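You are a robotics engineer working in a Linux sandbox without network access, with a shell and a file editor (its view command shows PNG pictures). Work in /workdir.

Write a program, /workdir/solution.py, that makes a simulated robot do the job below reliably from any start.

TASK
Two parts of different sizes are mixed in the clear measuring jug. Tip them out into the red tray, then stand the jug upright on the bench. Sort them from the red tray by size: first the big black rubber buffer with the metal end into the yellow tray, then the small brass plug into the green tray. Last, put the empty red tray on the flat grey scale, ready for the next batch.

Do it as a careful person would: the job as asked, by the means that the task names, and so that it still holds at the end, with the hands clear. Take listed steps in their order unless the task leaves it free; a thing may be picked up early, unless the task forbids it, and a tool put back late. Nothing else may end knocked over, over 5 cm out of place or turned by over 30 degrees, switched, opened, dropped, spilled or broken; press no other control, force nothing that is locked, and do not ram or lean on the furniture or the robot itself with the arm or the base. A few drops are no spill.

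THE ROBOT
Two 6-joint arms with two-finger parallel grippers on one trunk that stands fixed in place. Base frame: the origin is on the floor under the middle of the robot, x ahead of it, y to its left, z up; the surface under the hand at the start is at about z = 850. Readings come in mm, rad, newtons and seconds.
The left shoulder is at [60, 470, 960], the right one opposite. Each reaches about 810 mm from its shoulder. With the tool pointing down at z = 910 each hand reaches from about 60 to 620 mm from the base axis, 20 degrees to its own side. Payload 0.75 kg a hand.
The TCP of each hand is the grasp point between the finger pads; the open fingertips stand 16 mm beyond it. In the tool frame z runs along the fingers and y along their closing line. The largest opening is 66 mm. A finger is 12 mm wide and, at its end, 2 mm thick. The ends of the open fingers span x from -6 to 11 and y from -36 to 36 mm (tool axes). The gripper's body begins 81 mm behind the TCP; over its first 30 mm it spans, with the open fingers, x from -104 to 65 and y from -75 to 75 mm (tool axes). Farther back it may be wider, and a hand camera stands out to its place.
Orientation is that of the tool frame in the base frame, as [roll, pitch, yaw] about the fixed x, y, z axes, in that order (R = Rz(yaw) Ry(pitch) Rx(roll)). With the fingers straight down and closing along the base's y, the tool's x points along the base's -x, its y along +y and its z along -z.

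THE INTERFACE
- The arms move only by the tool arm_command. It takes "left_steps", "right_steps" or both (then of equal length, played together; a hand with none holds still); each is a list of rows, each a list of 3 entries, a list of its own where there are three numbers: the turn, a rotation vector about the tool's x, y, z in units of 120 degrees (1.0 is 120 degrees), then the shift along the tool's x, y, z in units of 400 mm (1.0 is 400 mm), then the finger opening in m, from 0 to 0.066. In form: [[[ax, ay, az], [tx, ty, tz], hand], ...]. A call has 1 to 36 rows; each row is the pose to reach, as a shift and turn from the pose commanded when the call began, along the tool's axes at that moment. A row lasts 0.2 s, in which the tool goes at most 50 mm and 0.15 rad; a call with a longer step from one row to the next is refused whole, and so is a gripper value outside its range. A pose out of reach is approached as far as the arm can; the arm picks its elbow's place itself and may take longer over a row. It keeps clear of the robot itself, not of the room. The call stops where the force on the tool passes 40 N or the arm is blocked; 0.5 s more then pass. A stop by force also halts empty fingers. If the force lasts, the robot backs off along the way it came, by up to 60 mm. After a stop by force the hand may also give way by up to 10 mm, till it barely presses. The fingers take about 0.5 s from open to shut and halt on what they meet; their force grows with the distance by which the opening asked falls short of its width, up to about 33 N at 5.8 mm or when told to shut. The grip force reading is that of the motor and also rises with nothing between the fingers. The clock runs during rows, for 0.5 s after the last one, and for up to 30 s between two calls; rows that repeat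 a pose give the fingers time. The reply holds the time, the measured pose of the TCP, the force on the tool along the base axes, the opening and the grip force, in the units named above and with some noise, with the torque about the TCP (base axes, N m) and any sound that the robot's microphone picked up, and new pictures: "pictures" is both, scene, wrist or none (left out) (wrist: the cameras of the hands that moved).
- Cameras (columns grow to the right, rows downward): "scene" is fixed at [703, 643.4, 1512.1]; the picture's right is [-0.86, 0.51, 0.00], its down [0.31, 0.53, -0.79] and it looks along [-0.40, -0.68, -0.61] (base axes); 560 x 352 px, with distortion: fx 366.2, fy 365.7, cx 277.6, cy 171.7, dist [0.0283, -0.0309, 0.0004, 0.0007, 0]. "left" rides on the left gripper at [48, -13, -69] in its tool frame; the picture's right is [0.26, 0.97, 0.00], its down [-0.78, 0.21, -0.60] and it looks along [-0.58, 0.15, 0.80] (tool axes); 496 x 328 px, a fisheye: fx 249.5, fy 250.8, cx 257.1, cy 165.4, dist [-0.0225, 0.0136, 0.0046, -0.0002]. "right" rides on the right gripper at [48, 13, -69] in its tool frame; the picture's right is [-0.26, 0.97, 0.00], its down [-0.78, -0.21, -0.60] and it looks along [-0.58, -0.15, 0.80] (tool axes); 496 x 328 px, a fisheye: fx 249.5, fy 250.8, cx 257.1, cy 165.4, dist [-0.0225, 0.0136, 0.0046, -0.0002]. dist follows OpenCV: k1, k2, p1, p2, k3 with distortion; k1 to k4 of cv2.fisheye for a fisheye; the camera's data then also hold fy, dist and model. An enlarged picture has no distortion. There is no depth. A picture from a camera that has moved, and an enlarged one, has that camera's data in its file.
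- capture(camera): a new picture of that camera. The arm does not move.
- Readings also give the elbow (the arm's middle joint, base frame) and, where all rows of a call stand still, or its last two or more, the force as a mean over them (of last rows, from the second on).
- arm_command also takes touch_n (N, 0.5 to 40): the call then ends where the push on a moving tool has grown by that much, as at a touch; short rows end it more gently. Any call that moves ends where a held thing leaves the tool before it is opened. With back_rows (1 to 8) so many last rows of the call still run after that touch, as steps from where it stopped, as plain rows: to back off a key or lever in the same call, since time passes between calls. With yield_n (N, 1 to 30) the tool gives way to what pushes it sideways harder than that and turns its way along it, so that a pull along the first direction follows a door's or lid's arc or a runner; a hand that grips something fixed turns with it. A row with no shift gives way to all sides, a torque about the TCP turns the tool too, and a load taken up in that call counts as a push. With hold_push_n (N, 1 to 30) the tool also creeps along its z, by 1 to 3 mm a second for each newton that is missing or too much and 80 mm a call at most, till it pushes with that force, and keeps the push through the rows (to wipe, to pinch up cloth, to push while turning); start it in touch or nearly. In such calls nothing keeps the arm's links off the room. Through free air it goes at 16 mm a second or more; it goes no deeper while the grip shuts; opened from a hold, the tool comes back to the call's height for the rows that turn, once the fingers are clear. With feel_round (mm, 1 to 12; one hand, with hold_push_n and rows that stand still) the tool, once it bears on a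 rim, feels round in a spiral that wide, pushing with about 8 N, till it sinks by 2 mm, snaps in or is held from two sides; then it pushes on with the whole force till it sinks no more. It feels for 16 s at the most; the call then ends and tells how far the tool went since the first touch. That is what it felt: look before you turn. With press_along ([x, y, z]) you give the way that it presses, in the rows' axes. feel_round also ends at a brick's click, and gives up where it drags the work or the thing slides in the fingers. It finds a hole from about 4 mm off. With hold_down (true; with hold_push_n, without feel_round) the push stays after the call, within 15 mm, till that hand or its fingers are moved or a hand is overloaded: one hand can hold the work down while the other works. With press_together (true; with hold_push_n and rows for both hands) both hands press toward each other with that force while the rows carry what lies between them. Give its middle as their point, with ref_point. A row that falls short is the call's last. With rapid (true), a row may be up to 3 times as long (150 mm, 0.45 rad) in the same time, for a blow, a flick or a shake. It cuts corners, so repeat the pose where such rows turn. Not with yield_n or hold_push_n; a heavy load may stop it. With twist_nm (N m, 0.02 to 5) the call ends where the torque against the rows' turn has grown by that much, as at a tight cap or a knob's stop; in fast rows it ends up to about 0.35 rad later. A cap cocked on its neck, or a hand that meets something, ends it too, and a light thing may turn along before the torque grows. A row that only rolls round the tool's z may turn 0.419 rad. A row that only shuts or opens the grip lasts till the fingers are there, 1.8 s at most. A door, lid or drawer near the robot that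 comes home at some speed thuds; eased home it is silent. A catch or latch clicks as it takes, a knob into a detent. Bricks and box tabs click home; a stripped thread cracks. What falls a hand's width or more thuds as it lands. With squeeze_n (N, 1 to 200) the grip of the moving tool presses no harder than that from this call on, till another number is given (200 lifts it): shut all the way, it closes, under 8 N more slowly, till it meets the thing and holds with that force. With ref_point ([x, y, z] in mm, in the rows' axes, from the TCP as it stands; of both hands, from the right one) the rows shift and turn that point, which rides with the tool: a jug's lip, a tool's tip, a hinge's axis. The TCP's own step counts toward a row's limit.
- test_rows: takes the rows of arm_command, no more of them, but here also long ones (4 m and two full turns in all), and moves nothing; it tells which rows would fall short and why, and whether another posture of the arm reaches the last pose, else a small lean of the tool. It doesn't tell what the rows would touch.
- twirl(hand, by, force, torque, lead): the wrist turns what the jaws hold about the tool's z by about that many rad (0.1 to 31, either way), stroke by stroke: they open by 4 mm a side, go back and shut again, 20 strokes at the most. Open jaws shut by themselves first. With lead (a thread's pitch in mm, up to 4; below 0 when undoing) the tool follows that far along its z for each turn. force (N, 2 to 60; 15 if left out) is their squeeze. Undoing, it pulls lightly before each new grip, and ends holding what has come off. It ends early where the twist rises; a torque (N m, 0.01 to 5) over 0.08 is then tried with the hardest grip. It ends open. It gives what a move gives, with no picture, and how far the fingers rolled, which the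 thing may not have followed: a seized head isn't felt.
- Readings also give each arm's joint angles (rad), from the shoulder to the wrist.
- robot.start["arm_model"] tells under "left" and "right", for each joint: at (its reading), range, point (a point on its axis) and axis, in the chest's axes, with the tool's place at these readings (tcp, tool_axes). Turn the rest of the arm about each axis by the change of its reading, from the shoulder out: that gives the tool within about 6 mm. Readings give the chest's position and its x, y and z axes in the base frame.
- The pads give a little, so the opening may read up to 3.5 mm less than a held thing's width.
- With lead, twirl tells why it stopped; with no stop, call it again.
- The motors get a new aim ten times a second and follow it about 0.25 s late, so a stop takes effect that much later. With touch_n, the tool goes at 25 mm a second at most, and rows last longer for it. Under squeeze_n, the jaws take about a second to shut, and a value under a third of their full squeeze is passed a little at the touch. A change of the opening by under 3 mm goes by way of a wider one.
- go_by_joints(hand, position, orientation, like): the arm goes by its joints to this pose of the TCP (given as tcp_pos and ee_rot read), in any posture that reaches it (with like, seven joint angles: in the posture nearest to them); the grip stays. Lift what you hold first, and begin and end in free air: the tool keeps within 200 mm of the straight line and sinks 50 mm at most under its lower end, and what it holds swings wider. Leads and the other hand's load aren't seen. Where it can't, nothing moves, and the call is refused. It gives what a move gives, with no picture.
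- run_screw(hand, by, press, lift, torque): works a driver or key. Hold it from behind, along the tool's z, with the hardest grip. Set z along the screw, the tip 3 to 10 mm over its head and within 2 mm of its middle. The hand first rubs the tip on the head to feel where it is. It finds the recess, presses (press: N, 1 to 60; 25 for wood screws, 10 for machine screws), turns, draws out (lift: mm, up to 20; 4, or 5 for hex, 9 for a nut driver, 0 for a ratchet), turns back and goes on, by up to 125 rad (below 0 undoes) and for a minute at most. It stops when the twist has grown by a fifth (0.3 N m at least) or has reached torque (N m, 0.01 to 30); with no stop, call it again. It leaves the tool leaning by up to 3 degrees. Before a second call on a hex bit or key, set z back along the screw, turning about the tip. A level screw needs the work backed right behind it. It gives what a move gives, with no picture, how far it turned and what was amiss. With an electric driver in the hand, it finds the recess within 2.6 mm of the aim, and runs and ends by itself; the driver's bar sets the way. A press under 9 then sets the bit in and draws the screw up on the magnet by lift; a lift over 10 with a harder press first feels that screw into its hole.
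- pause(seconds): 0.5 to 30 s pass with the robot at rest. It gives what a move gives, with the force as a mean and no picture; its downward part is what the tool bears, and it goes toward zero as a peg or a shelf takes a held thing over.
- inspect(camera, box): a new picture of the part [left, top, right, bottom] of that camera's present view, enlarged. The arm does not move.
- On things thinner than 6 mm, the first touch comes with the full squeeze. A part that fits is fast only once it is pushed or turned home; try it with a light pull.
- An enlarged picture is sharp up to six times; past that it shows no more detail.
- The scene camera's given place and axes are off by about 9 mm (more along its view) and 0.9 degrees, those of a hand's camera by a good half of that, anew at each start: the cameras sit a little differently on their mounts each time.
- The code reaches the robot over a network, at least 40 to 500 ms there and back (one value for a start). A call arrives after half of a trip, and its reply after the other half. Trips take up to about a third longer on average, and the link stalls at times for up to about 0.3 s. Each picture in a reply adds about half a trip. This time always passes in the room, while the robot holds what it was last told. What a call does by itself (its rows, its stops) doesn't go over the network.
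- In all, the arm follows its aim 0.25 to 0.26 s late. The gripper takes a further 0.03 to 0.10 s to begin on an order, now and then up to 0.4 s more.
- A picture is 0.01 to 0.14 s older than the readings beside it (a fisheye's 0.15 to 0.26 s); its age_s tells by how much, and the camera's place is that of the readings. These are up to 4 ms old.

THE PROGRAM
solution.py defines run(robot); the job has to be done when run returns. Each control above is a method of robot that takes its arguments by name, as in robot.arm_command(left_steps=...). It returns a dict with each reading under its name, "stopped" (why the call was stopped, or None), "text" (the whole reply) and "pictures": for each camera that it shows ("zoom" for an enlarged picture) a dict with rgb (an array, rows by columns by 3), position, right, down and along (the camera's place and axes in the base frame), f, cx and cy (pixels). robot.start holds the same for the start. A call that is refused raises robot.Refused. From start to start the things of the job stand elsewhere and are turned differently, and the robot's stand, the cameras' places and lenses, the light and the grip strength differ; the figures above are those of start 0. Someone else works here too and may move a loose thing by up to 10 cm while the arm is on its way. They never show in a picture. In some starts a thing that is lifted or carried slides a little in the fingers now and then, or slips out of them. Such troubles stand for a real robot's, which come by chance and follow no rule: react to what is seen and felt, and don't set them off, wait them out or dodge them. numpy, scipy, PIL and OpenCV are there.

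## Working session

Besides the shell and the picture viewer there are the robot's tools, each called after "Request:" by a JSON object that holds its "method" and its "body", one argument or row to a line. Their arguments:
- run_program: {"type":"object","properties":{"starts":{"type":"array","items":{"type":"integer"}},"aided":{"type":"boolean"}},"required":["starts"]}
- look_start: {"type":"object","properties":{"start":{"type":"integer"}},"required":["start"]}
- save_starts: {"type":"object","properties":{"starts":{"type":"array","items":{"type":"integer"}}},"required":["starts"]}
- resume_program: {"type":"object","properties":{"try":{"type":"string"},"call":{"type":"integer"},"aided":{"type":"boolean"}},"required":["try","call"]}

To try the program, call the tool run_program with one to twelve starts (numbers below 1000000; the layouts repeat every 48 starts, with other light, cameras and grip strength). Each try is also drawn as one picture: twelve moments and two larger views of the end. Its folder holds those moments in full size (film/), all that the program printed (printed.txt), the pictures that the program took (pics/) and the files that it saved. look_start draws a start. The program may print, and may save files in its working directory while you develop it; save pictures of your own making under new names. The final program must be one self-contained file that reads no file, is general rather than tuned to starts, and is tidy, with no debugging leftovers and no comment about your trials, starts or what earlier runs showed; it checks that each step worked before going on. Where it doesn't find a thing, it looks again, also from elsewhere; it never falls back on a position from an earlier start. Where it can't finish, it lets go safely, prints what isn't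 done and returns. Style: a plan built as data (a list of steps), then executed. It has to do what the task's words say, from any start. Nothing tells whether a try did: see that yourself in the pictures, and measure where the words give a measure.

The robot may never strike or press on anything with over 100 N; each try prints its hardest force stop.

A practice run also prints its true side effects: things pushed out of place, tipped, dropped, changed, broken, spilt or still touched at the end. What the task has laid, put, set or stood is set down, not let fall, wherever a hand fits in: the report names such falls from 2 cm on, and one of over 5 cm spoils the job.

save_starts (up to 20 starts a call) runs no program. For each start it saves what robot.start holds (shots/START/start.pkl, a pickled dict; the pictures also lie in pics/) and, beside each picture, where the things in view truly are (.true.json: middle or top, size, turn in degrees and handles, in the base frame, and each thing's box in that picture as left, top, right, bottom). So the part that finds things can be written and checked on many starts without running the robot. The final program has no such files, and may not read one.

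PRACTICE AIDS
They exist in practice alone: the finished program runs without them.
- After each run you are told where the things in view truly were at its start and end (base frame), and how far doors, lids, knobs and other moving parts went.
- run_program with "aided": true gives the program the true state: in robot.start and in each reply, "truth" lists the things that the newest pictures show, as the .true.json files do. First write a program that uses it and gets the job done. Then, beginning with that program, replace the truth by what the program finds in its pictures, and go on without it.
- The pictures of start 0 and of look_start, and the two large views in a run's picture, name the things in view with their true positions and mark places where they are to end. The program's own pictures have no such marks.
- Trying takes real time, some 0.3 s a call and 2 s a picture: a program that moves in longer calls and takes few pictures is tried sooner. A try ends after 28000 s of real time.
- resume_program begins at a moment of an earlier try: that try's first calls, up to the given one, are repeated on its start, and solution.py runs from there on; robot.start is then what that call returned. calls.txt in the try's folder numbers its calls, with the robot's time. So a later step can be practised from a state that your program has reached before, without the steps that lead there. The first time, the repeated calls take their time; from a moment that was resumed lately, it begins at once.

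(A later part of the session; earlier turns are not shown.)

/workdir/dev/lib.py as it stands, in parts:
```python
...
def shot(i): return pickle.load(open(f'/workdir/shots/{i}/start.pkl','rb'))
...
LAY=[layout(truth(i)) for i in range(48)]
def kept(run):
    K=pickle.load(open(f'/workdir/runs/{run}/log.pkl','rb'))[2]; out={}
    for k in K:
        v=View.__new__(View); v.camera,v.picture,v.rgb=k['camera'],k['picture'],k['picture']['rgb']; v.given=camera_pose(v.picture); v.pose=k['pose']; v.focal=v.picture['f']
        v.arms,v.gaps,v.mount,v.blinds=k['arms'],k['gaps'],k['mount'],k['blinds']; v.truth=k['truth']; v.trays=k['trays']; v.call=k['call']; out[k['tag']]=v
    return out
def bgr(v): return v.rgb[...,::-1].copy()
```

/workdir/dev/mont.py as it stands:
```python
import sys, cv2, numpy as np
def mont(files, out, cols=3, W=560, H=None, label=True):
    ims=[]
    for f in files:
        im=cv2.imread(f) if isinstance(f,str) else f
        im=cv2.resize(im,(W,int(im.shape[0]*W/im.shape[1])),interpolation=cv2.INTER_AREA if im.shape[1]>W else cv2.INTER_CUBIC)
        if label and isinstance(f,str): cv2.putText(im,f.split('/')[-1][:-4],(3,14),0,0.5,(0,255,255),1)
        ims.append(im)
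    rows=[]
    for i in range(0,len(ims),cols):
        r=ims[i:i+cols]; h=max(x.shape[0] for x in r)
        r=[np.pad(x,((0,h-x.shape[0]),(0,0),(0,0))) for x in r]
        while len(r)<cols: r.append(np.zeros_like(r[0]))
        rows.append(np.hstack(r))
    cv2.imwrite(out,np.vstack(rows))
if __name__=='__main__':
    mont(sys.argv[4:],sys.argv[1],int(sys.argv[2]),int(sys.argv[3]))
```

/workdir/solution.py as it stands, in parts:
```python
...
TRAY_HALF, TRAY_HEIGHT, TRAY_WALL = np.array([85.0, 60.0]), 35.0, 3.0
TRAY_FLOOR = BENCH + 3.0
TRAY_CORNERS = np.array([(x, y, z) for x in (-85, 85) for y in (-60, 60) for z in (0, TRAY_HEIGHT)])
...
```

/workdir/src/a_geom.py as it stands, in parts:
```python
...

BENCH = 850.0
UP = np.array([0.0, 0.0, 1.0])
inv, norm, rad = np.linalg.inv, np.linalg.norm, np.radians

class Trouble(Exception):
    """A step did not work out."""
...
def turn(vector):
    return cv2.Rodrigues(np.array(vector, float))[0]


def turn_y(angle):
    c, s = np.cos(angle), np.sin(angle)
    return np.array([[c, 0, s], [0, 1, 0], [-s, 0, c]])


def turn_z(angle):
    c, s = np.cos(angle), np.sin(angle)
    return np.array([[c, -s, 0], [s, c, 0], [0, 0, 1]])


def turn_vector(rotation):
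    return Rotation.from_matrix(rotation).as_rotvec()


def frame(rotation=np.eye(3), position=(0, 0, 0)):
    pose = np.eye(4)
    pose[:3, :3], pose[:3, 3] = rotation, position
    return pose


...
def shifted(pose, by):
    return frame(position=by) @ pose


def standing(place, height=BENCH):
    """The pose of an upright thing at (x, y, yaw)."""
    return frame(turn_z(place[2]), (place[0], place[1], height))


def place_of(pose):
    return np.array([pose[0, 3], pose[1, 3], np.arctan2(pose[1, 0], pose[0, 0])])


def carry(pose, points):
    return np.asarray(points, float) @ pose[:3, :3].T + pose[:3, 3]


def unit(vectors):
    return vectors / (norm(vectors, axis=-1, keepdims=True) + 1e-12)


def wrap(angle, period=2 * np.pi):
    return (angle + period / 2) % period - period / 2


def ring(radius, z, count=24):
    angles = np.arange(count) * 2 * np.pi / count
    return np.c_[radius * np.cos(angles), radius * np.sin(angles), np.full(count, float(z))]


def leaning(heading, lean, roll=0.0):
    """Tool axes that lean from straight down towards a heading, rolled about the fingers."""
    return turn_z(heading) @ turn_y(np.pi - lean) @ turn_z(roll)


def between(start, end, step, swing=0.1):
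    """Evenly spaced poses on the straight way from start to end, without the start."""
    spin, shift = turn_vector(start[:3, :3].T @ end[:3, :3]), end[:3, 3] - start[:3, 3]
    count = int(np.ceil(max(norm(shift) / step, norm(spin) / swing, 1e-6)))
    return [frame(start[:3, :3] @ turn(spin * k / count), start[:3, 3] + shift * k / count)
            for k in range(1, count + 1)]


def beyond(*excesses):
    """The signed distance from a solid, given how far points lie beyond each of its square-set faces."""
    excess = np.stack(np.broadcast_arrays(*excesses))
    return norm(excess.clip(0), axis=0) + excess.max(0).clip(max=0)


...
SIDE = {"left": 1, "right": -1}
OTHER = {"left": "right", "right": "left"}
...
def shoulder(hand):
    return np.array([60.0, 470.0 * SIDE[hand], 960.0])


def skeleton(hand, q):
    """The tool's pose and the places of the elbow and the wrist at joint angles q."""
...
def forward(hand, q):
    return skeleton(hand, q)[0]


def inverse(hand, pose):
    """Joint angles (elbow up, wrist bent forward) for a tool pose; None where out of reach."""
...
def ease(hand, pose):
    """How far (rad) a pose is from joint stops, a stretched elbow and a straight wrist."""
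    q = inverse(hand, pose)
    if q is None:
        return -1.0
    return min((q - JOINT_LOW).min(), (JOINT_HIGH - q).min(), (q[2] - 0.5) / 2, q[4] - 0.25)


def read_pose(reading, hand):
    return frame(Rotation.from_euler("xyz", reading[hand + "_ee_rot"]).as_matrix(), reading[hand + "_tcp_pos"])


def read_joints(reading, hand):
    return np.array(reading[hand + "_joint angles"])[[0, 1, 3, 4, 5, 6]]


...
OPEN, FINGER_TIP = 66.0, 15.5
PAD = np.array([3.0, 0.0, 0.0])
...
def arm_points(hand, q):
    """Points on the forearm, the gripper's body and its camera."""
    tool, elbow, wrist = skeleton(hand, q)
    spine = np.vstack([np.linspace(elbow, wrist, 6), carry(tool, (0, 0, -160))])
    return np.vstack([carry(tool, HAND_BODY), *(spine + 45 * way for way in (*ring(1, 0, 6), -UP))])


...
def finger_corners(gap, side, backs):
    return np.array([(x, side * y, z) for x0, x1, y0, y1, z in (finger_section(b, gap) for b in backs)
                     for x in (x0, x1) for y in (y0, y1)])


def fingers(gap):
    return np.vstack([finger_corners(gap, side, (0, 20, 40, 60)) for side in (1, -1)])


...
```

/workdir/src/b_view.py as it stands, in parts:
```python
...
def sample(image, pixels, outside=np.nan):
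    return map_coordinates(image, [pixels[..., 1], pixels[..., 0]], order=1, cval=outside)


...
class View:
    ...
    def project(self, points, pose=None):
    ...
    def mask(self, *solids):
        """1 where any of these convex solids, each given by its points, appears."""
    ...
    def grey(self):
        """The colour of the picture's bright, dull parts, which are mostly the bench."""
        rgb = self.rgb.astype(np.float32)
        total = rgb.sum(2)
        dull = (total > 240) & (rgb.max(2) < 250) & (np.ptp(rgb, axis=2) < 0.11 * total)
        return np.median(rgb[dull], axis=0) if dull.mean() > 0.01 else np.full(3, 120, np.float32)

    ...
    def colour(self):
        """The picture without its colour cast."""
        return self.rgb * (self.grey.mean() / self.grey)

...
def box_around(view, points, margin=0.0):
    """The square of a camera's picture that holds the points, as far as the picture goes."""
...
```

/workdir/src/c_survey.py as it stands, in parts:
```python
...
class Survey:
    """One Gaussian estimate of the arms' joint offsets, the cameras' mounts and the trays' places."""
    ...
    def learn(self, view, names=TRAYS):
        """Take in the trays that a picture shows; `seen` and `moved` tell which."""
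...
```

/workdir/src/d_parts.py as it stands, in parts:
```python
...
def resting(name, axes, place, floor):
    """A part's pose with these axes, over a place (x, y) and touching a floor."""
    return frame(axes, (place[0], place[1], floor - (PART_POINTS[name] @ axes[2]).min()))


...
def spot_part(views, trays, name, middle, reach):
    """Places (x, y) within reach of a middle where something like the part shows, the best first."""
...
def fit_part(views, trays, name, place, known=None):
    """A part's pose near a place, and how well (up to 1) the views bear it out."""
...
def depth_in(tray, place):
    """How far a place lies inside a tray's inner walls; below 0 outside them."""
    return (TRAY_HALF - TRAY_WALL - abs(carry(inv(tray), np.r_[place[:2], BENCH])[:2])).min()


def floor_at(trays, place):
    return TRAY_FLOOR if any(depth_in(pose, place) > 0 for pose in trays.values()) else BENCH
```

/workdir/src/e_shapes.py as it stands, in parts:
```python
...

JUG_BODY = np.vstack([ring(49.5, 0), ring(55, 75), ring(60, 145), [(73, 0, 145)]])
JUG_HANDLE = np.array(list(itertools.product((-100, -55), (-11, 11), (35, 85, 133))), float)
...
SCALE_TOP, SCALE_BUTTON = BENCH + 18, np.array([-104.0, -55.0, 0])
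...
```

```bash
cd /workdir && cat > src/g_arm.py <<'E'
# ---------------------------------------------------------------- moving and looking

Load = namedtuple("Load", "name held points home")   # pose and points in the tool frame; the tool's pose when taken


class Slipped(Trouble):
    """What a hand held has left it."""


def lag(hand, q, way):
    """How far friction and weight keep each joint from its command after it moved the given way."""
    tool, elbow, wrist = skeleton(hand, q)
    radii = [norm((point - shoulder(hand))[:2]) for point in (elbow, wrist, carry(tool, (0, 0, -110)))]
    load = np.dot(radii, (0.0069, 0.0029, 0.0088))
    rising = np.array([-0.0015, -0.002, -0.008, -0.003, -0.003, -0.004])
    falling = np.array([0.0015, 0.0043 * load, 0.004, 0.003, 0.003, 0.004])
    return (rising + falling) / 2 + way * (rising - falling) / 2


def heading_to(hand, point):
    return np.arctan2(*(point[:2] - shoulder(hand)[:2])[::-1])


def backed(pose, by):
    """A tool pose drawn back along the fingers."""
    return pose @ frame(position=(0, 0, -by))


class Arm:
    """Moves one hand through true poses, allowing for joint offsets, friction and sag."""

    def __init__(self, cell, hand):
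        self.cell, self.hand, self.gap, self.load = cell, hand, OPEN, None
        self.command = read_pose(cell.reading, hand)
        self.wanted = read_joints(cell.reading, hand)
        self.way, self.bias = np.zeros(6), np.zeros(6)

    @property
    def offsets(self):
        return self.cell.survey.offsets(self.hand)

    @property
    def pose(self):
        """Where the tool is."""
        return forward(self.hand, read_joints(self.cell.reading, self.hand) + self.offsets)

    @property
    def aim(self):
        """Where the tool was last sent."""
        return forward(self.hand, self.wanted + self.offsets)

    @property
    def shortfall(self):
        return norm(self.pose[:3, 3] - self.aim[:3, 3])

    @property
    def opening(self):
        return self.cell.reading[self.hand + "_finger_gap"]

    def joints(self, pose):
        q = inverse(self.hand, pose)
        if q is None:
            raise Trouble(f"a pose is out of the {self.hand} arm's reach")
        return q - self.offsets

    def comfort(self, pose, extra=np.zeros((0, 3))):
        """Up to 1 for a pose well in reach and clear of the room; below 0 for one that will not do."""
        slack = ease(self.hand, pose)
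        if slack <= 0.02:
            return -1.0
        points = np.vstack([arm_points(self.hand, inverse(self.hand, pose)), carry(pose, extra)])
        return min(slack / 0.25, (self.cell.headroom(points) - 4) / 15, (self.cell.leeway(points) + 30) / 40, 1.0)

    def effort(self, pose):
        return abs(inverse(self.hand, pose) - self.wanted).sum()

    def send(self, path, gaps, **options):
        """Run through joint readings, a row each. If stopped, returns how many of them were passed."""
        steps, last, way, command = [], self.wanted, self.way, self.command
        for index, (q, gap) in enumerate(zip(path, gaps)):
            way = np.where(abs(q - last) > 4e-4, np.sign(q - last), way)
            target = forward(self.hand, q - lag(self.hand, q, way) - self.bias)
            steps += [(pose, gap, q, way, index) for pose in between(command, target, 48, 0.145)]
            last, command = q, target
        while steps:
            chunk, steps = steps[:36], steps[36:]
            changes = [inv(self.command) @ step[0] for step in chunk]
            rows = [[(turn_vector(change[:3, :3]) / rad(120)).tolist(), (change[:3, 3] / 400).tolist(),
                     float(np.clip(step[1], 0, OPEN)) / 1000] for change, step in zip(changes, chunk)]
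            self.cell.reading = self.cell.robot.arm_command(**{self.hand + "_steps": rows}, **options)
            self.command, self.gap, self.wanted, self.way, _ = chunk[-1]
            if self.cell.reading["stopped"]:
                self.wanted = read_joints(self.cell.reading, self.hand)
                _, self.gap, _, self.way, index = min(chunk, key=lambda step: abs(step[2] - self.wanted).sum())
                self.command = forward(self.hand, self.wanted - lag(self.hand, self.wanted, 0) - self.bias)
                return index
        return None

    def follow(self, poses, touching=False):
        """Go through poses. In free air, joint friction can pass for a push: a stop is tried once more, slowly."""
        path, stops = [self.joints(pose) for pose in poses], []
        while (passed := self.send(path + path[-1:], [self.gap] * (len(path) + 1))) is not None:
            why = self.cell.reading["stopped"]
            if self.load and "force" not in why and "block" not in why:
                raise Slipped(f"the {self.load.name} has left the {self.hand} hand")
            if touching or len(stops) > 2 or any(norm(self.pose[:3, 3] - stop) < 10 for stop in stops):
                raise Trouble(f"the {self.hand} arm met something")
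            stops.append(self.pose[:3, 3])
            path = path[min(passed, len(path) - 1):]
            path = [*np.linspace(self.wanted, path[0], 4)[1:],
                    *(q for a, b in zip(path, path[1:]) for q in ((a + b) / 2, b))]
        if not touching:
            self.bias = np.clip(self.bias + read_joints(self.cell.reading, self.hand) - self.wanted, -0.05, 0.05)

    def line(self, pose, step=25, touching=False):
        """Go straight to a pose, by so many mm a row."""
        self.follow(between(self.aim, pose, step), touching)

    def within_reach(self, pose):
        """The pose, drawn towards the shoulder as far as need be."""
        inward = unit(shoulder(self.hand) - pose[:3, 3]) * [1, 1, 0]
        drawn = (shifted(pose, by * inward) for by in range(0, 200, 8))
        return next((trial for trial in drawn if ease(self.hand, trial) > 0), pose)

    def travel(self, goal):
        """Go to a pose, no higher than it takes to pass over what stands on the way."""
        start, first, last = self.aim[:3, 3], self.wanted + self.offsets, self.joints(goal) + self.offsets
        count = int(np.ceil(max(norm(goal[:3, 3] - start) / 30, abs(last - first).max() / 0.11, 1)))
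        tip = np.vstack([fingers(self.gap)] + ([self.load.points] if self.load else []))
        poses = [self.within_reach(frame(forward(self.hand, q)[:3, :3], place))
                 for q, place in zip(np.linspace(first, last, count + 1), np.linspace(start, goal[:3, 3], count + 1))]
        needs = np.array([12 - self.cell.headroom(np.vstack([arm_points(self.hand, self.joints(pose) + self.offsets),
                                                             carry(pose, tip)])) for pose in poses])
        apart = abs(np.arange(count + 1) - np.arange(count + 1)[:, None])
        lifts = (needs - 25 * (apart - 1).clip(0)).max(1).clip(0)
        poses = [self.within_reach(shifted(pose, lift * UP)) for pose, lift in zip(poses, lifts)]
        self.follow(between(self.aim, poses[0], 20) + poses[1:] + between(poses[-1], goal, 20))

    def park(self):
        """Stand by, high up in front of the shoulder."""
        goal = frame(leaning(0, 0.1), shoulder(self.hand) + (220, 0, 190))
        if norm(self.aim[:3, 3] - goal[:3, 3]) > 60:
            self.travel(goal)

    def vantage(self, point, distance, slant=0.0, unlike=None):
        """The handiest pose whose camera sees a point at about this slant, or unlike a given sight; or None."""
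        side, best = SIDE[self.hand], (-np.inf, None)
        eye, aside = np.array([48.0, -13 * side, -69]), turn_z(-0.26 * side) @ turn_y(-0.38)
        for swerve, lean, roll in itertools.product((0, 0.6, -0.6, 1.2, -1.2), np.arange(0.1, 0.9, 0.15), rad(np.arange(0, 360, 30))):
            sight = leaning(heading_to(self.hand, point) + swerve, lean, roll)
            axes = sight @ aside.T
            pose = frame(axes, point - distance * sight[:, 2] - axes @ eye)
            if (comfort := self.comfort(pose, fingers(OPEN))) > 0.15:
                fresh = 0 if unlike is None else min(norm(sight[:, 2] - unlike), 0.55)
                merit = min(comfort, 0.7) - 0.6 * abs(lean - slant) + 2 * fresh - 0.04 * self.effort(pose)
                best = max(best, (merit, pose), key=lambda item: item[0])
        return best[1]

    def grip(self, gap, rows=1):
        """Set the fingers, gradually over so many rows."""
        gaps = list(np.linspace(self.opening, gap, rows + 1)[1:]) + [gap] * 2
        if self.send([self.wanted] * len(gaps), gaps) is not None:
            self.send([self.wanted] * 3, [gap] * 3)

    def take(self, name, pose, points):
        """Note that the fingers hold a thing that has this pose and these points in its own frame."""
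        held = inv(self.pose) @ pose
        self.load = Load(name, held, carry(held, points), self.pose)

    def put_down(self, goal, gap):
        """Lower the load till the tool is at a pose, or the load stands sooner, and open to a gap."""
        self.travel(shifted(goal, 30 * UP))
        self.line(shifted(goal, 15 * UP), 6)
        try:
            self.line(goal, 4, touching=True)
        except Slipped:
            raise
        except Trouble:
            pass
        self.load = None
        self.grip(gap, 3)


class Cell:
    """The robot, its newest readings and what its pictures have shown."""

    def __init__(self, robot):
        self.robot, self.reading = robot, robot.start
        self.survey = Survey(robot.start)
        self.arms = {hand: Arm(self, hand) for hand in SIDE}
        self.jug = self.scale = None

    @property
    def carried(self):
        return {arm.load.name: arm for arm in self.arms.values() if arm.load}

    @property
    def trays(self):
        """The poses of the trays that have been seen and are not in a hand."""
        return {name: self.survey.tray(name) for name in Survey.TRAYS
                if name in self.survey.known and name not in self.carried}

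    def headroom(self, points):
        """The least height of the points over the scale, the trays and the jug."""
        level = np.full(len(points), SCALE_TOP + 4)
        for pose in self.trays.values():
            over = (abs((points - pose[:3, 3]) @ pose[:3, :2]) < TRAY_HALF + 20).all(1)
            level[over] = np.maximum(level[over], pose[2, 3] + TRAY_HEIGHT)
        if self.jug is not None:
            x, y = ((points - self.jug[:3, 3]) @ self.jug[:3, :2]).T
            level[np.hypot(x - x.clip(-40, 10), y) < 80] = BENCH + JUG_HEIGHT + 5
        return (points[:, 2] - level).min()

    def leeway(self, points):
        """How far the points keep inside the area between the robot and the job's things, where nothing tall stands."""
        corners = [shoulder("left"), shoulder("right"), (NEAR, 0, 0)]
        corners += [carry(pose, TRAY_CORNERS) for pose in self.trays.values()]
        corners += [carry(pose, ring(70, 0, 8)) for pose in (self.jug, self.scale) if pose is not None]
        sides = ConvexHull(np.vstack(corners)[:, :2]).equations
        return np.maximum(-(points[:, :2] @ sides[:, :2].T + sides[:, 2]).max(1), NEAR - points[:, 0]).min()

    def use(self, hand):
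        """The arm, once the other one is out of its way."""
        if not self.arms[OTHER[hand]].load:
            self.arms[OTHER[hand]].park()
        return self.arms[hand]

    def view(self, camera, box=None):
        """A new picture, or an enlarged part of one."""
        if box is None:
            picture = self.robot.capture(camera=camera)["pictures"][camera]
        else:
            picture = self.robot.inspect(camera=camera, box=box)["pictures"]["zoom"]
        view = self.survey.view(camera, picture, self.reading)
        view.blinds = [carry(arm.pose, arm.load.points) for arm in self.carried.values()]
        return view

    def look(self, camera):
        """A new picture, from which the trays' places and the calibration are brought up to date."""
        view = self.view(camera)
        blinds = view.blinds
        if self.jug is not None:
            view.blinds = blinds + [carry(self.jug, JUG_BODY), carry(self.jug, JUG_HANDLE)]
        pose = self.survey.learn(view, [name for name in Survey.TRAYS if name not in self.carried]).pose
        view = self.survey.view(camera, view.picture, self.reading)
        view.pose, view.blinds = pose, blinds
        return view

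    def enlarge(self, view, points):
        """An enlarged picture of these points, from where the view was just taken."""
        close = self.view(view.camera, box_around(view, points))
        close.pose, close.grey = view.pose @ inv(view.given) @ close.given, view.grey
        return close

    def look_at(self, point, distance, hand=None, **sight):
        """A view of a point from a free hand: the given one or else the nearer, if it can."""
        for name in sorted(SIDE, key=lambda name: (name != hand, norm(shoulder(name) - point))):
            for further in (0, 70, 140):
                pose = None if self.arms[name].load else self.arms[name].vantage(point, distance + further, **sight)
                if pose is not None:
                    self.use(name).travel(pose)
                    return self.look(name)
        raise Trouble("no camera can be brought to see a place")
E
python - <<'E'
p='/workdir/src/e_shapes.py'; s=open(p).read()
s=s.replace("JUG_BODY = np","JUG_HEIGHT = 145.0\nJUG_BODY = np")
open(p,'w').write(s)
p='/workdir/src/a_geom.py'; s=open(p).read()
s=s.replace("BENCH = 850.0\n","BENCH = 850.0\nNEAR = 400.0   # up to this x, the air over the bench is the robot's own\n")
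open(p,'w').write(s)
E
cat > src/h_pour.py <<'E'
# ---------------------------------------------------------------- carrying and tipping the jug

JUG_LIP, JUG_GRIP = np.array([64.0, 0, JUG_HEIGHT]), np.array([-95.0, 0, 90])
JUG_POINTS = np.vstack([JUG_BODY, JUG_HANDLE])
JUG_CLEAR = BENCH + TRAY_HEIGHT + 15
SAFE_TILT, LEVEL_TILT, FULL_TILT = rad(65), rad(88), rad(125)


def handle_grip(side):
    """The tool's pose in the jug's frame: across the handle from one side, camera on top."""
    return frame(leaning(-side * np.pi / 2, rad(60), np.pi), JUG_GRIP) @ frame(position=(0, 0, 3) - PAD)


def aloft(jug):
    """The jug's pose at the height where it passes over trays, though it droops from its handle."""
    lowest = carry(jug, JUG_BODY)[:, 2].min() - 20 * max(jug[2, 2], 0) ** 2
    return shifted(jug, (JUG_CLEAR - lowest) * UP)


def tipped(tray, azimuth, twist, tilt):
    """The jug, twisted about its axis and tilted towards an azimuth, its lip drawing back to a tray's near wall."""
    way = turn_z(azimuth)[:, 0]
    room = (TRAY_HALF / np.maximum(abs(way @ tray[:3, :2]), 1e-6)).min()
    back = np.interp(tilt, (SAFE_TILT, LEVEL_TILT), (-30, min(room - 36, 35)))
    axes = turn_z(azimuth) @ turn_y(tilt)
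    return aloft(frame(axes @ turn_z(twist), tray[:3, 3] - back * way - axes @ JUG_LIP))


def jug_way(start, end, held):
    """Tool poses that carry the jug, held at this pose in the tool's frame, over everything on the bench."""
    return [aloft(tool @ held) @ inv(held) for tool in between(start @ inv(held), end @ inv(held), 22, 0.08)]


def plan_pour(hand, jug, tray, held):
    """The merit, azimuth and twist of the easiest way to tip, preferably by the spout and square to a wall."""
    def merit(azimuth, twist):
        poses = [tipped(tray, azimuth, twist, tilt) for tilt in (SAFE_TILT, *np.linspace(LEVEL_TILT, FULL_TILT + 0.1, 5))]
        least = min(ease(hand, pose @ inv(held)) for pose in poses)
        if least > 0:
            least = min(least, *(ease(hand, pose) for pose in jug_way(aloft(jug), poses[0], held)[::2]))
        if least <= 0:
            return -1.0
        return (min(least, 0.2) + 0.2 * min(least, 0.4)
                - 0.12 * abs(wrap(azimuth - place_of(tray)[2], np.pi / 2)) - 0.2 * abs(twist))

    return max((merit(*way), *way) for way in itertools.product(rad(np.arange(0, 360, 5)), rad([0, -25, 25])))


def bare(view, jug, place):
    """Whether a view shows plain bench, or only the jug itself, around a place."""
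    light = view.colour.sum(2) / view.grey.sum()
    plain = (np.ptp(view.colour, axis=2) < 0.08 * view.colour.sum(2)) & (light > 0.55)
    plain = np.maximum(plain * view.clear, view.mask(carry(jug, JUG_POINTS)))
    return sample(plain, view.project(carry(standing(place), np.vstack([ring(r, 0) for r in (20, 40, 55, 70)]))), 0).mean() > 0.95


E
cat > src/i_grips.py <<'E'
# ---------------------------------------------------------------- choosing how to take and leave things

Grasp = namedtuple("Grasp", "merit hand pose gap width")
# Where a part can be pinched, as (place on its axis, height over its axis, width): across it, and by its ends.
ACROSS = {"buffer": [(z, 0, 40) for z in (-22, -16, -10, -3)] + [(12, 0, 8), (19, 0, 8)],
          "plug": [(-12, 0, 31), (-8, 0, 31), (3, 0, 24), (7, 0, 24), (12, 0, 24)]}
ENDS = {"buffer": [(-10, 14, 30), (0, 0, 50)], "plug": [(0, 4, 30)]}
# Points on a shut finger from the middle of its tip, the same whichever way round the hand is.
FINGER_SKIN = np.array([(x * (5 + 0.3 * back), outer * (1.2 + 0.39 * back), -back)
                        for back in (0, 3, 6, 9, 12, 16, 20, 25, 31, 38, 48, 60)
                        for x, outer in ((-1, 0), (0, 0), (1, 0), (-1, 1), (1, 1))])


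def from_part(name, pose, points):
    x, y, z = np.moveaxis(carry(inv(pose), points), -1, 0)
    return np.min([beyond(np.hypot(x, y) - rod.radius, abs(z - (rod.low + rod.high) / 2) - (rod.high - rod.low) / 2)
                   for rod in PARTS[name]], axis=0)


def from_trays(trays, place, points):
    """How far points are from the trays; the one that holds the place counts as a pit, the others as blocks."""
    distance = np.full(points.shape[:-1], np.inf)
    for pose in trays.values():
        if (depth := depth_in(pose, place)) > -90:
            x, y, z = np.moveaxis(carry(inv(pose), points), -1, 0)
            out = abs(x) - TRAY_HALF[0], abs(y) - TRAY_HALF[1]
            sides = [-np.maximum(*out) - TRAY_WALL] if depth > 0 else out
            distance = np.minimum(distance, beyond(*sides, z - TRAY_HEIGHT))
    return distance


def finger_skin(gaps):
    """For each gap, points on both fingers, from the middle between their tips."""
    one = FINGER_SKIN + np.multiply.outer(gaps, (0, 0.5, 0))[..., None, :]
    return np.concatenate([one, one * (1, -1, 1)], axis=-2)


def tool_poses(axes, tips):
    """The two tool poses whose fingers lie along these axes with the middle between their tips at a point."""
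    return [frame(axes @ turn_z(flip), tips) @ frame(position=-PAD - FINGER_TIP * UP) for flip in (0, np.pi)]


def pinch_axes(name, pose):
    """Tool axes with which a part might be pinched, each with the places that suit it."""
    lines = [(way, ACROSS[name]) for way in ring(1, 0, 48)[:24] @ pose[:3, :3].T] + [(pose[:3, 2], ENDS[name])]
    for closing, sites in lines:
        down = unit(closing * closing[2] - UP)
        for lean in rad(np.arange(-40, 41, 8)):
            along = turn(lean * closing) @ down
            if abs(closing[2]) < 0.65 and along[2] < -0.74:
                yield np.c_[np.cross(closing, along), closing, along], sites


def plan_grasp(cell, name, pose, others, favoured=(), near=None):
    """The surest grasp of a part among other parts, or None; if an arm is near, one much as it stands."""
    trays, place, grasps = cell.trays, pose[:3, 3], []
    for axes, sites in pinch_axes(name, pose):
        if near and min(norm(turn_vector(near.aim[:3, :3].T @ axes @ turn_z(flip))) for flip in (0, np.pi)) > 0.25:
            continue
        z, over, width, depth, aside, margin = np.array(
            [(*site, *rest) for site in sites for rest in itertools.product((4, 8, 12), (0, -3, 3), (1.7, 3, 4.5, 7))]).T
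        tips = place + np.outer(z, pose[:3, 2]) + np.outer(depth - over, axes[:, 2]) + np.outer(aside, axes[:, 0])
        skin = finger_skin(width + 2 * margin)
        points = tips[:, None] + skin @ axes.T
        room = np.min([from_trays(trays, place, points)] + [from_part(*other, points) for other in others.items()], axis=0)
        room = np.minimum(room - 0.06 * skin[..., 2], points[..., 2] - floor_at(trays, place) + 1)
        room = np.minimum(room, from_part(name, pose, points) + 0.3).min(1)
        lever = norm(np.cross(tips - np.outer(depth, axes[:, 2]) - carry(pose, (0, 0, -4)), axes[:, 1]), axis=1)
        merits = (room.clip(max=3.5) + 0.25 * room.clip(3.5, 7) + 0.15 * depth.clip(max=10) - 0.05 * lever
                  - 0.15 * abs(aside) - 0.7 * (width < 10) - 0.7 * (width > 45) - 2 * (1 + axes[2, 2]) - 2 * axes[2, 1] ** 2)
        k = merits.argmax()
        for arm, tool in itertools.product([near] if near else cell.arms.values(), tool_poses(axes, tips[k])):
            if room[k] < -0.5 or near and near.aim[:3, 0] @ tool[:3, 0] < 0:
                continue
            comfort = min(arm.comfort(tool), arm.comfort(backed(tool, HOVER)), arm.comfort(shifted(tool, 45 * UP)))
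            if comfort > 0.1:
                merit = merits[k] + 1.5 * min(comfort, 0.7) + 1.2 * (arm.hand in favoured) - 0.03 * arm.effort(tool)
                grasps.append(Grasp(merit, arm.hand, tool, width[k] + 2 * margin[k], width[k]))
    return max(grasps, key=lambda grasp: grasp.merit, default=None)


def plan_release(cell, arm, name, held, gap, tray, others):
    """The tool's pose that rests a held part on a tray's floor, with room to open the fingers to a gap; or None."""
    best, heading = (-np.inf, None), heading_to(arm.hand, tray[:3, 3])
    for lean, roll, x, y in itertools.product(rad([0, 12, 22, 30, 37, 44]), rad(np.arange(0, 360, 30)),
                                              (0, -25, 25, -48, 48), (0, -22, 22)):
        part = resting(name, leaning(heading, lean, roll) @ held[:3, :3], carry(tray, (x, y, 0)), TRAY_FLOOR + 1)
        tool = part @ inv(held)
        if ease(arm.hand, tool) < 0.03:
            continue
        skin = carry(tool, finger_skin(gap) + PAD + FINGER_TIP * UP)
        rise = max(TRAY_FLOOR + 2 - skin[:, 2].min(), 0) * UP
        tool, points = shifted(tool, rise), np.vstack([skin, carry(part, PART_POINTS[name])]) + rise
        room = np.min([from_trays(cell.trays, part[:3, 3], points)] + [from_part(*other, points) for other in others.items()])
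        merit = 0.04 * min(room, 20) - 0.03 * (part[2, 3] + rise[2] - BENCH) - 0.004 * np.hypot(x, y) - 0.03 * arm.effort(tool)
        if room > 3 and merit + 1 > best[0]:
            comfort = min(arm.comfort(tool), arm.comfort(shifted(tool, 50 * UP)), arm.comfort(backed(tool, HOVER)))
            if comfort > 0.1:
                best = max(best, (merit + min(comfort, 0.8) / 0.8, tool), key=lambda item: item[0])
    return best[1]


def on_scale(scale, quarters):
    """A tray's pose on the middle of the scale's pan, turned by so many right angles."""
    return scale @ frame(turn_z(quarters * np.pi / 2))


def plan_tray_move(cell, name):
    """How to pinch a tray's wall and stand it on the scale: the hand, the grip in the tray's frame and its turn."""
    tray, best = cell.trays[name], (-np.inf, None)
    neighbours = {other: pose for other, pose in cell.trays.items() if other != name}
    for wall, along, lean in itertools.product(range(4), (0, -20, 20), rad([0, -12, 12, -24, 24, -34, 34])):
        side = turn_z(wall * np.pi / 2)
        tips = side @ (TRAY_HALF[wall % 2] - TRAY_WALL / 2, along, TRAY_HEIGHT - WALL_DEPTH)
        axes = side @ leaning(np.pi / 2, lean)
        room = from_trays(neighbours, tray[:3, 3], carry(tray, tips + finger_skin(WALL_GAP) @ axes.T)).min()
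        for arm, grip, quarters in itertools.product(cell.arms.values(), tool_poses(axes, tips), range(4)):
            ends = [tray @ grip, on_scale(cell.scale, quarters) @ grip]
            if min(ease(arm.hand, pose) for pose in ends) < 0.03:
                continue
            comfort = min(arm.comfort(pose) for pose in ends + [backed(end, HOVER) for end in ends])
            twist = abs(arm.joints(ends[0]) - arm.joints(ends[1])).max()
            merit = (min(comfort, 0.8) + 0.1 * min(room, 6) + 0.6 * (quarters % 2) + 0.3 * (wall % 2)
                     - 0.25 * twist - 0.008 * abs(along) - 0.3 * abs(lean) - 0.02 * arm.effort(ends[0]))
            if comfort > 0.1 and room > -1:
                best = max(best, (merit, (arm.hand, grip, quarters)), key=lambda item: item[0])
    return best[1]


E
sed -i 's/^Grasp = namedtuple/HOVER, WALL_DEPTH, WALL_GAP = 55.0, 15.0, 16.0\nGrasp = namedtuple/' src/i_grips.py
cd dev; cat > t19.py <<'E'
from lib import *
class R: pass
def fake(i,trays=None):
    r=R(); r.start=shot(i); c=Cell(r); S=c.survey; l=LAY[i]
    for n in S.TRAYS: S.state[S.SLOTS[n]]=l[n] if trays is None else place_of(trays[n]); S.known.add(n)
    c.jug=standing(l['jug']+[15,120,0.4]); c.scale=standing(l['pan']*[1,1,0],SCALE_TOP); return c
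if __name__=='__main__':
  from t9 import draw
  ims=[]
  for k in (0,4,6,19,31,42):
    K=kept(f'008_start{k}'); V=[K[f'parts{i}z'] for i in range(3) if f'parts{i}z' in K]
    for i,v in enumerate(V): v.grey=K[f'parts{i}'].grey
    T=V[-1].trays; c=fake(k,T); P={n:fit_part(V,T,n,spot_part(V,T,n,T['red'][:3,3],110)[0])[0] for n in PARTS}; im=bgr(V[0])
    for n,goal in (('buffer','yellow'),('plug','green')):
        t0=time.time(); nominal=frame(position=(3,0,5))
        fav=[h for h in SIDE if plan_release(c,c.arms[h],n,nominal,50,T[goal],{}) is not None]; t1=time.time()
        g=plan_grasp(c,n,P[n],{'plug':P['plug']} if n=='buffer' else {},fav); t2=time.time()
        if g is None: print(k,n,'none'); continue
        rel=plan_release(c,c.arms[g.hand],n,inv(g.pose)@P[n],g.gap+8,T[goal],{})
        pts=carry(g.pose,finger_skin(g.gap)+PAD+FINGER_TIP*UP)
        print(k,n,fav,g.hand,'m %.1f gap %.1f w %.0f lean %.0f wall %.1f part %.1f tipz %.0f'%(g.merit,g.gap,g.width,np.degrees(np.arccos(-g.pose[2,2])),from_trays(T,P[n][:3,3],pts).min(),from_part(n,P[n],pts).min(),pts[:,2].min()),'rel',None if rel is None else (carry(inv(T[goal]),rel[:3,3]).round(),round(np.degrees(np.arccos(-rel[2,2]))),round(ease(g.hand,rel),2)),'%.1fs %.1fs'%(t1-t0,t2-t1))
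        for s in (1,-1):
            cv2.polylines(im,[cv2.convexHull((V[0].project(carry(g.pose,finger_corners(g.gap,s,(0,25))))*8).astype(np.int32))],True,(255,255,0) if n=='buffer' else (0,255,0),1,cv2.LINE_AA,3)
    ims.append(im)
  mont(ims,'m.png',3,520)
  out=[]
  for i in range(48):
    c=fake(i); r=plan_tray_move(c,'red')
    out.append(None if r is None else (r[0][0],r[2],round(np.degrees(wrap(r[2]*np.pi/2-LAY[i]['red'][2])))))
  print(out)
E
python t19.py
```

```text
0 buffer ['left'] left m 8.3 gap 49.0 w 40 lean 11 wall 4.0 part 4.5 tipz 858 rel (array([-1., -5., 32.]), 22, np.float64(0.35)) 1.0s 2.3s
0 plug ['left'] left m 7.4 gap 38.0 w 24 lean 1 wall 4.5 part 3.4 tipz 859 rel (array([ 3., -2., 34.]), 37, np.float64(0.13)) 1.0s 1.7s
4 buffer ['left'] left m 6.7 gap 22.0 w 8 lean 16 wall 14.1 part 5.5 tipz 860 rel (array([-9.,  4., 36.]), 12, np.float64(0.3)) 1.4s 2.4s
4 plug ['left', 'right'] right m 8.2 gap 45.0 w 31 lean 0 wall 6.2 part 6.9 tipz 860 rel (array([-7., 11., 31.]), 22, np.float64(0.3)) 1.8s 1.7s
6 buffer ['left', 'right'] right m 8.0 gap 64.0 w 50 lean 24 wall 6.0 part 7.0 tipz 861 rel (array([-1.,  1., 34.]), 37, np.float64(0.18)) 1.5s 1.8s
6 plug ['right'] right m 4.4 gap 27.4 w 24 lean 32 wall 1.6 part 1.7 tipz 868 rel (array([-27.,  -3.,  40.]), 22, np.float64(0.32)) 0.9s 2.6s
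19 buffer ['left'] left m 6.2 gap 46.0 w 40 lean 9 wall 2.6 part 3.0 tipz 871 rel (array([-6., -8., 40.]), 12, np.float64(0.42)) 1.2s 2.3s
19 plug ['left', 'right'] left m 7.4 gap 38.0 w 24 lean 3 wall 6.2 part 3.4 tipz 858 rel (array([-5.,  3., 33.]), 37, np.float64(0.25)) 1.8s 1.9s
31 buffer ['left'] left m 7.7 gap 54.0 w 40 lean 33 wall 10.9 part 7.0 tipz 861 rel (array([ -1., -19.,  37.]), 22, np.float64(0.18)) 1.8s 2.0s
31 plug ['right'] right m 5.7 gap 37.0 w 31 lean 22 wall 2.0 part 2.9 tipz 857 rel (array([-20.,   3.,  39.]), 37, np.float64(0.24)) 1.0s 1.1s
42 buffer ['left'] left m 7.1 gap 44.0 w 30 lean 16 wall 7.2 part 6.0 tipz 882 rel (array([ 0., -5., 51.]), 30, np.float64(0.31)) 1.6s 1.5s
42 plug ['right'] right m 7.3 gap 38.0 w 24 lean 16 wall 2.1 part 3.5 tipz 864 rel (array([ 2., -6., 32.]), 30, np.float64(0.23)) 1.1s 2.1s
[('r', 1, -67), ('r', 1, -80), ('r', 3, 10), ('r', 1, 34), ('r', 3, -104), ('r', 1, -62), ('r', 3, -75), ('r', 3, -82), ('r', 1, -90), ('r', 1, -85), ('r', 3, -84), ('r', 1, -72), ('r', 1, -85), ('r', 1, -101), ('r', 1, -114), ('r', 3, -4), ('r', 3, 0), ('r', 1, -102), ('r', 1, -76), ('r', 3, -24), ('r', 1, -8), ('r', 3, 0), ('r', 3, 20), ('r', 3, -2), ('r', 3, -93), ('r', 1, -77), ('r', 1, -66), ('r', 3, 0), ('r', 1, -79), ('r', 1, -8), ('r', 1, -104), ('r', 1, 72), ('r', 3, -123), ('r', 1, 39), ('r', 3, -84), ('r', 1, -91), ('r', 1, -65), ('r', 3, 46), ('r', 1, -88), ('r', 3, -4), ('r', 3, -93), ('r', 3, -56), ('r', 3, 0), ('r', 1, 13), ('r', 3, -101), ('r', 3, -75), ('r', 3, -38), ('r', 1, -91)]
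```

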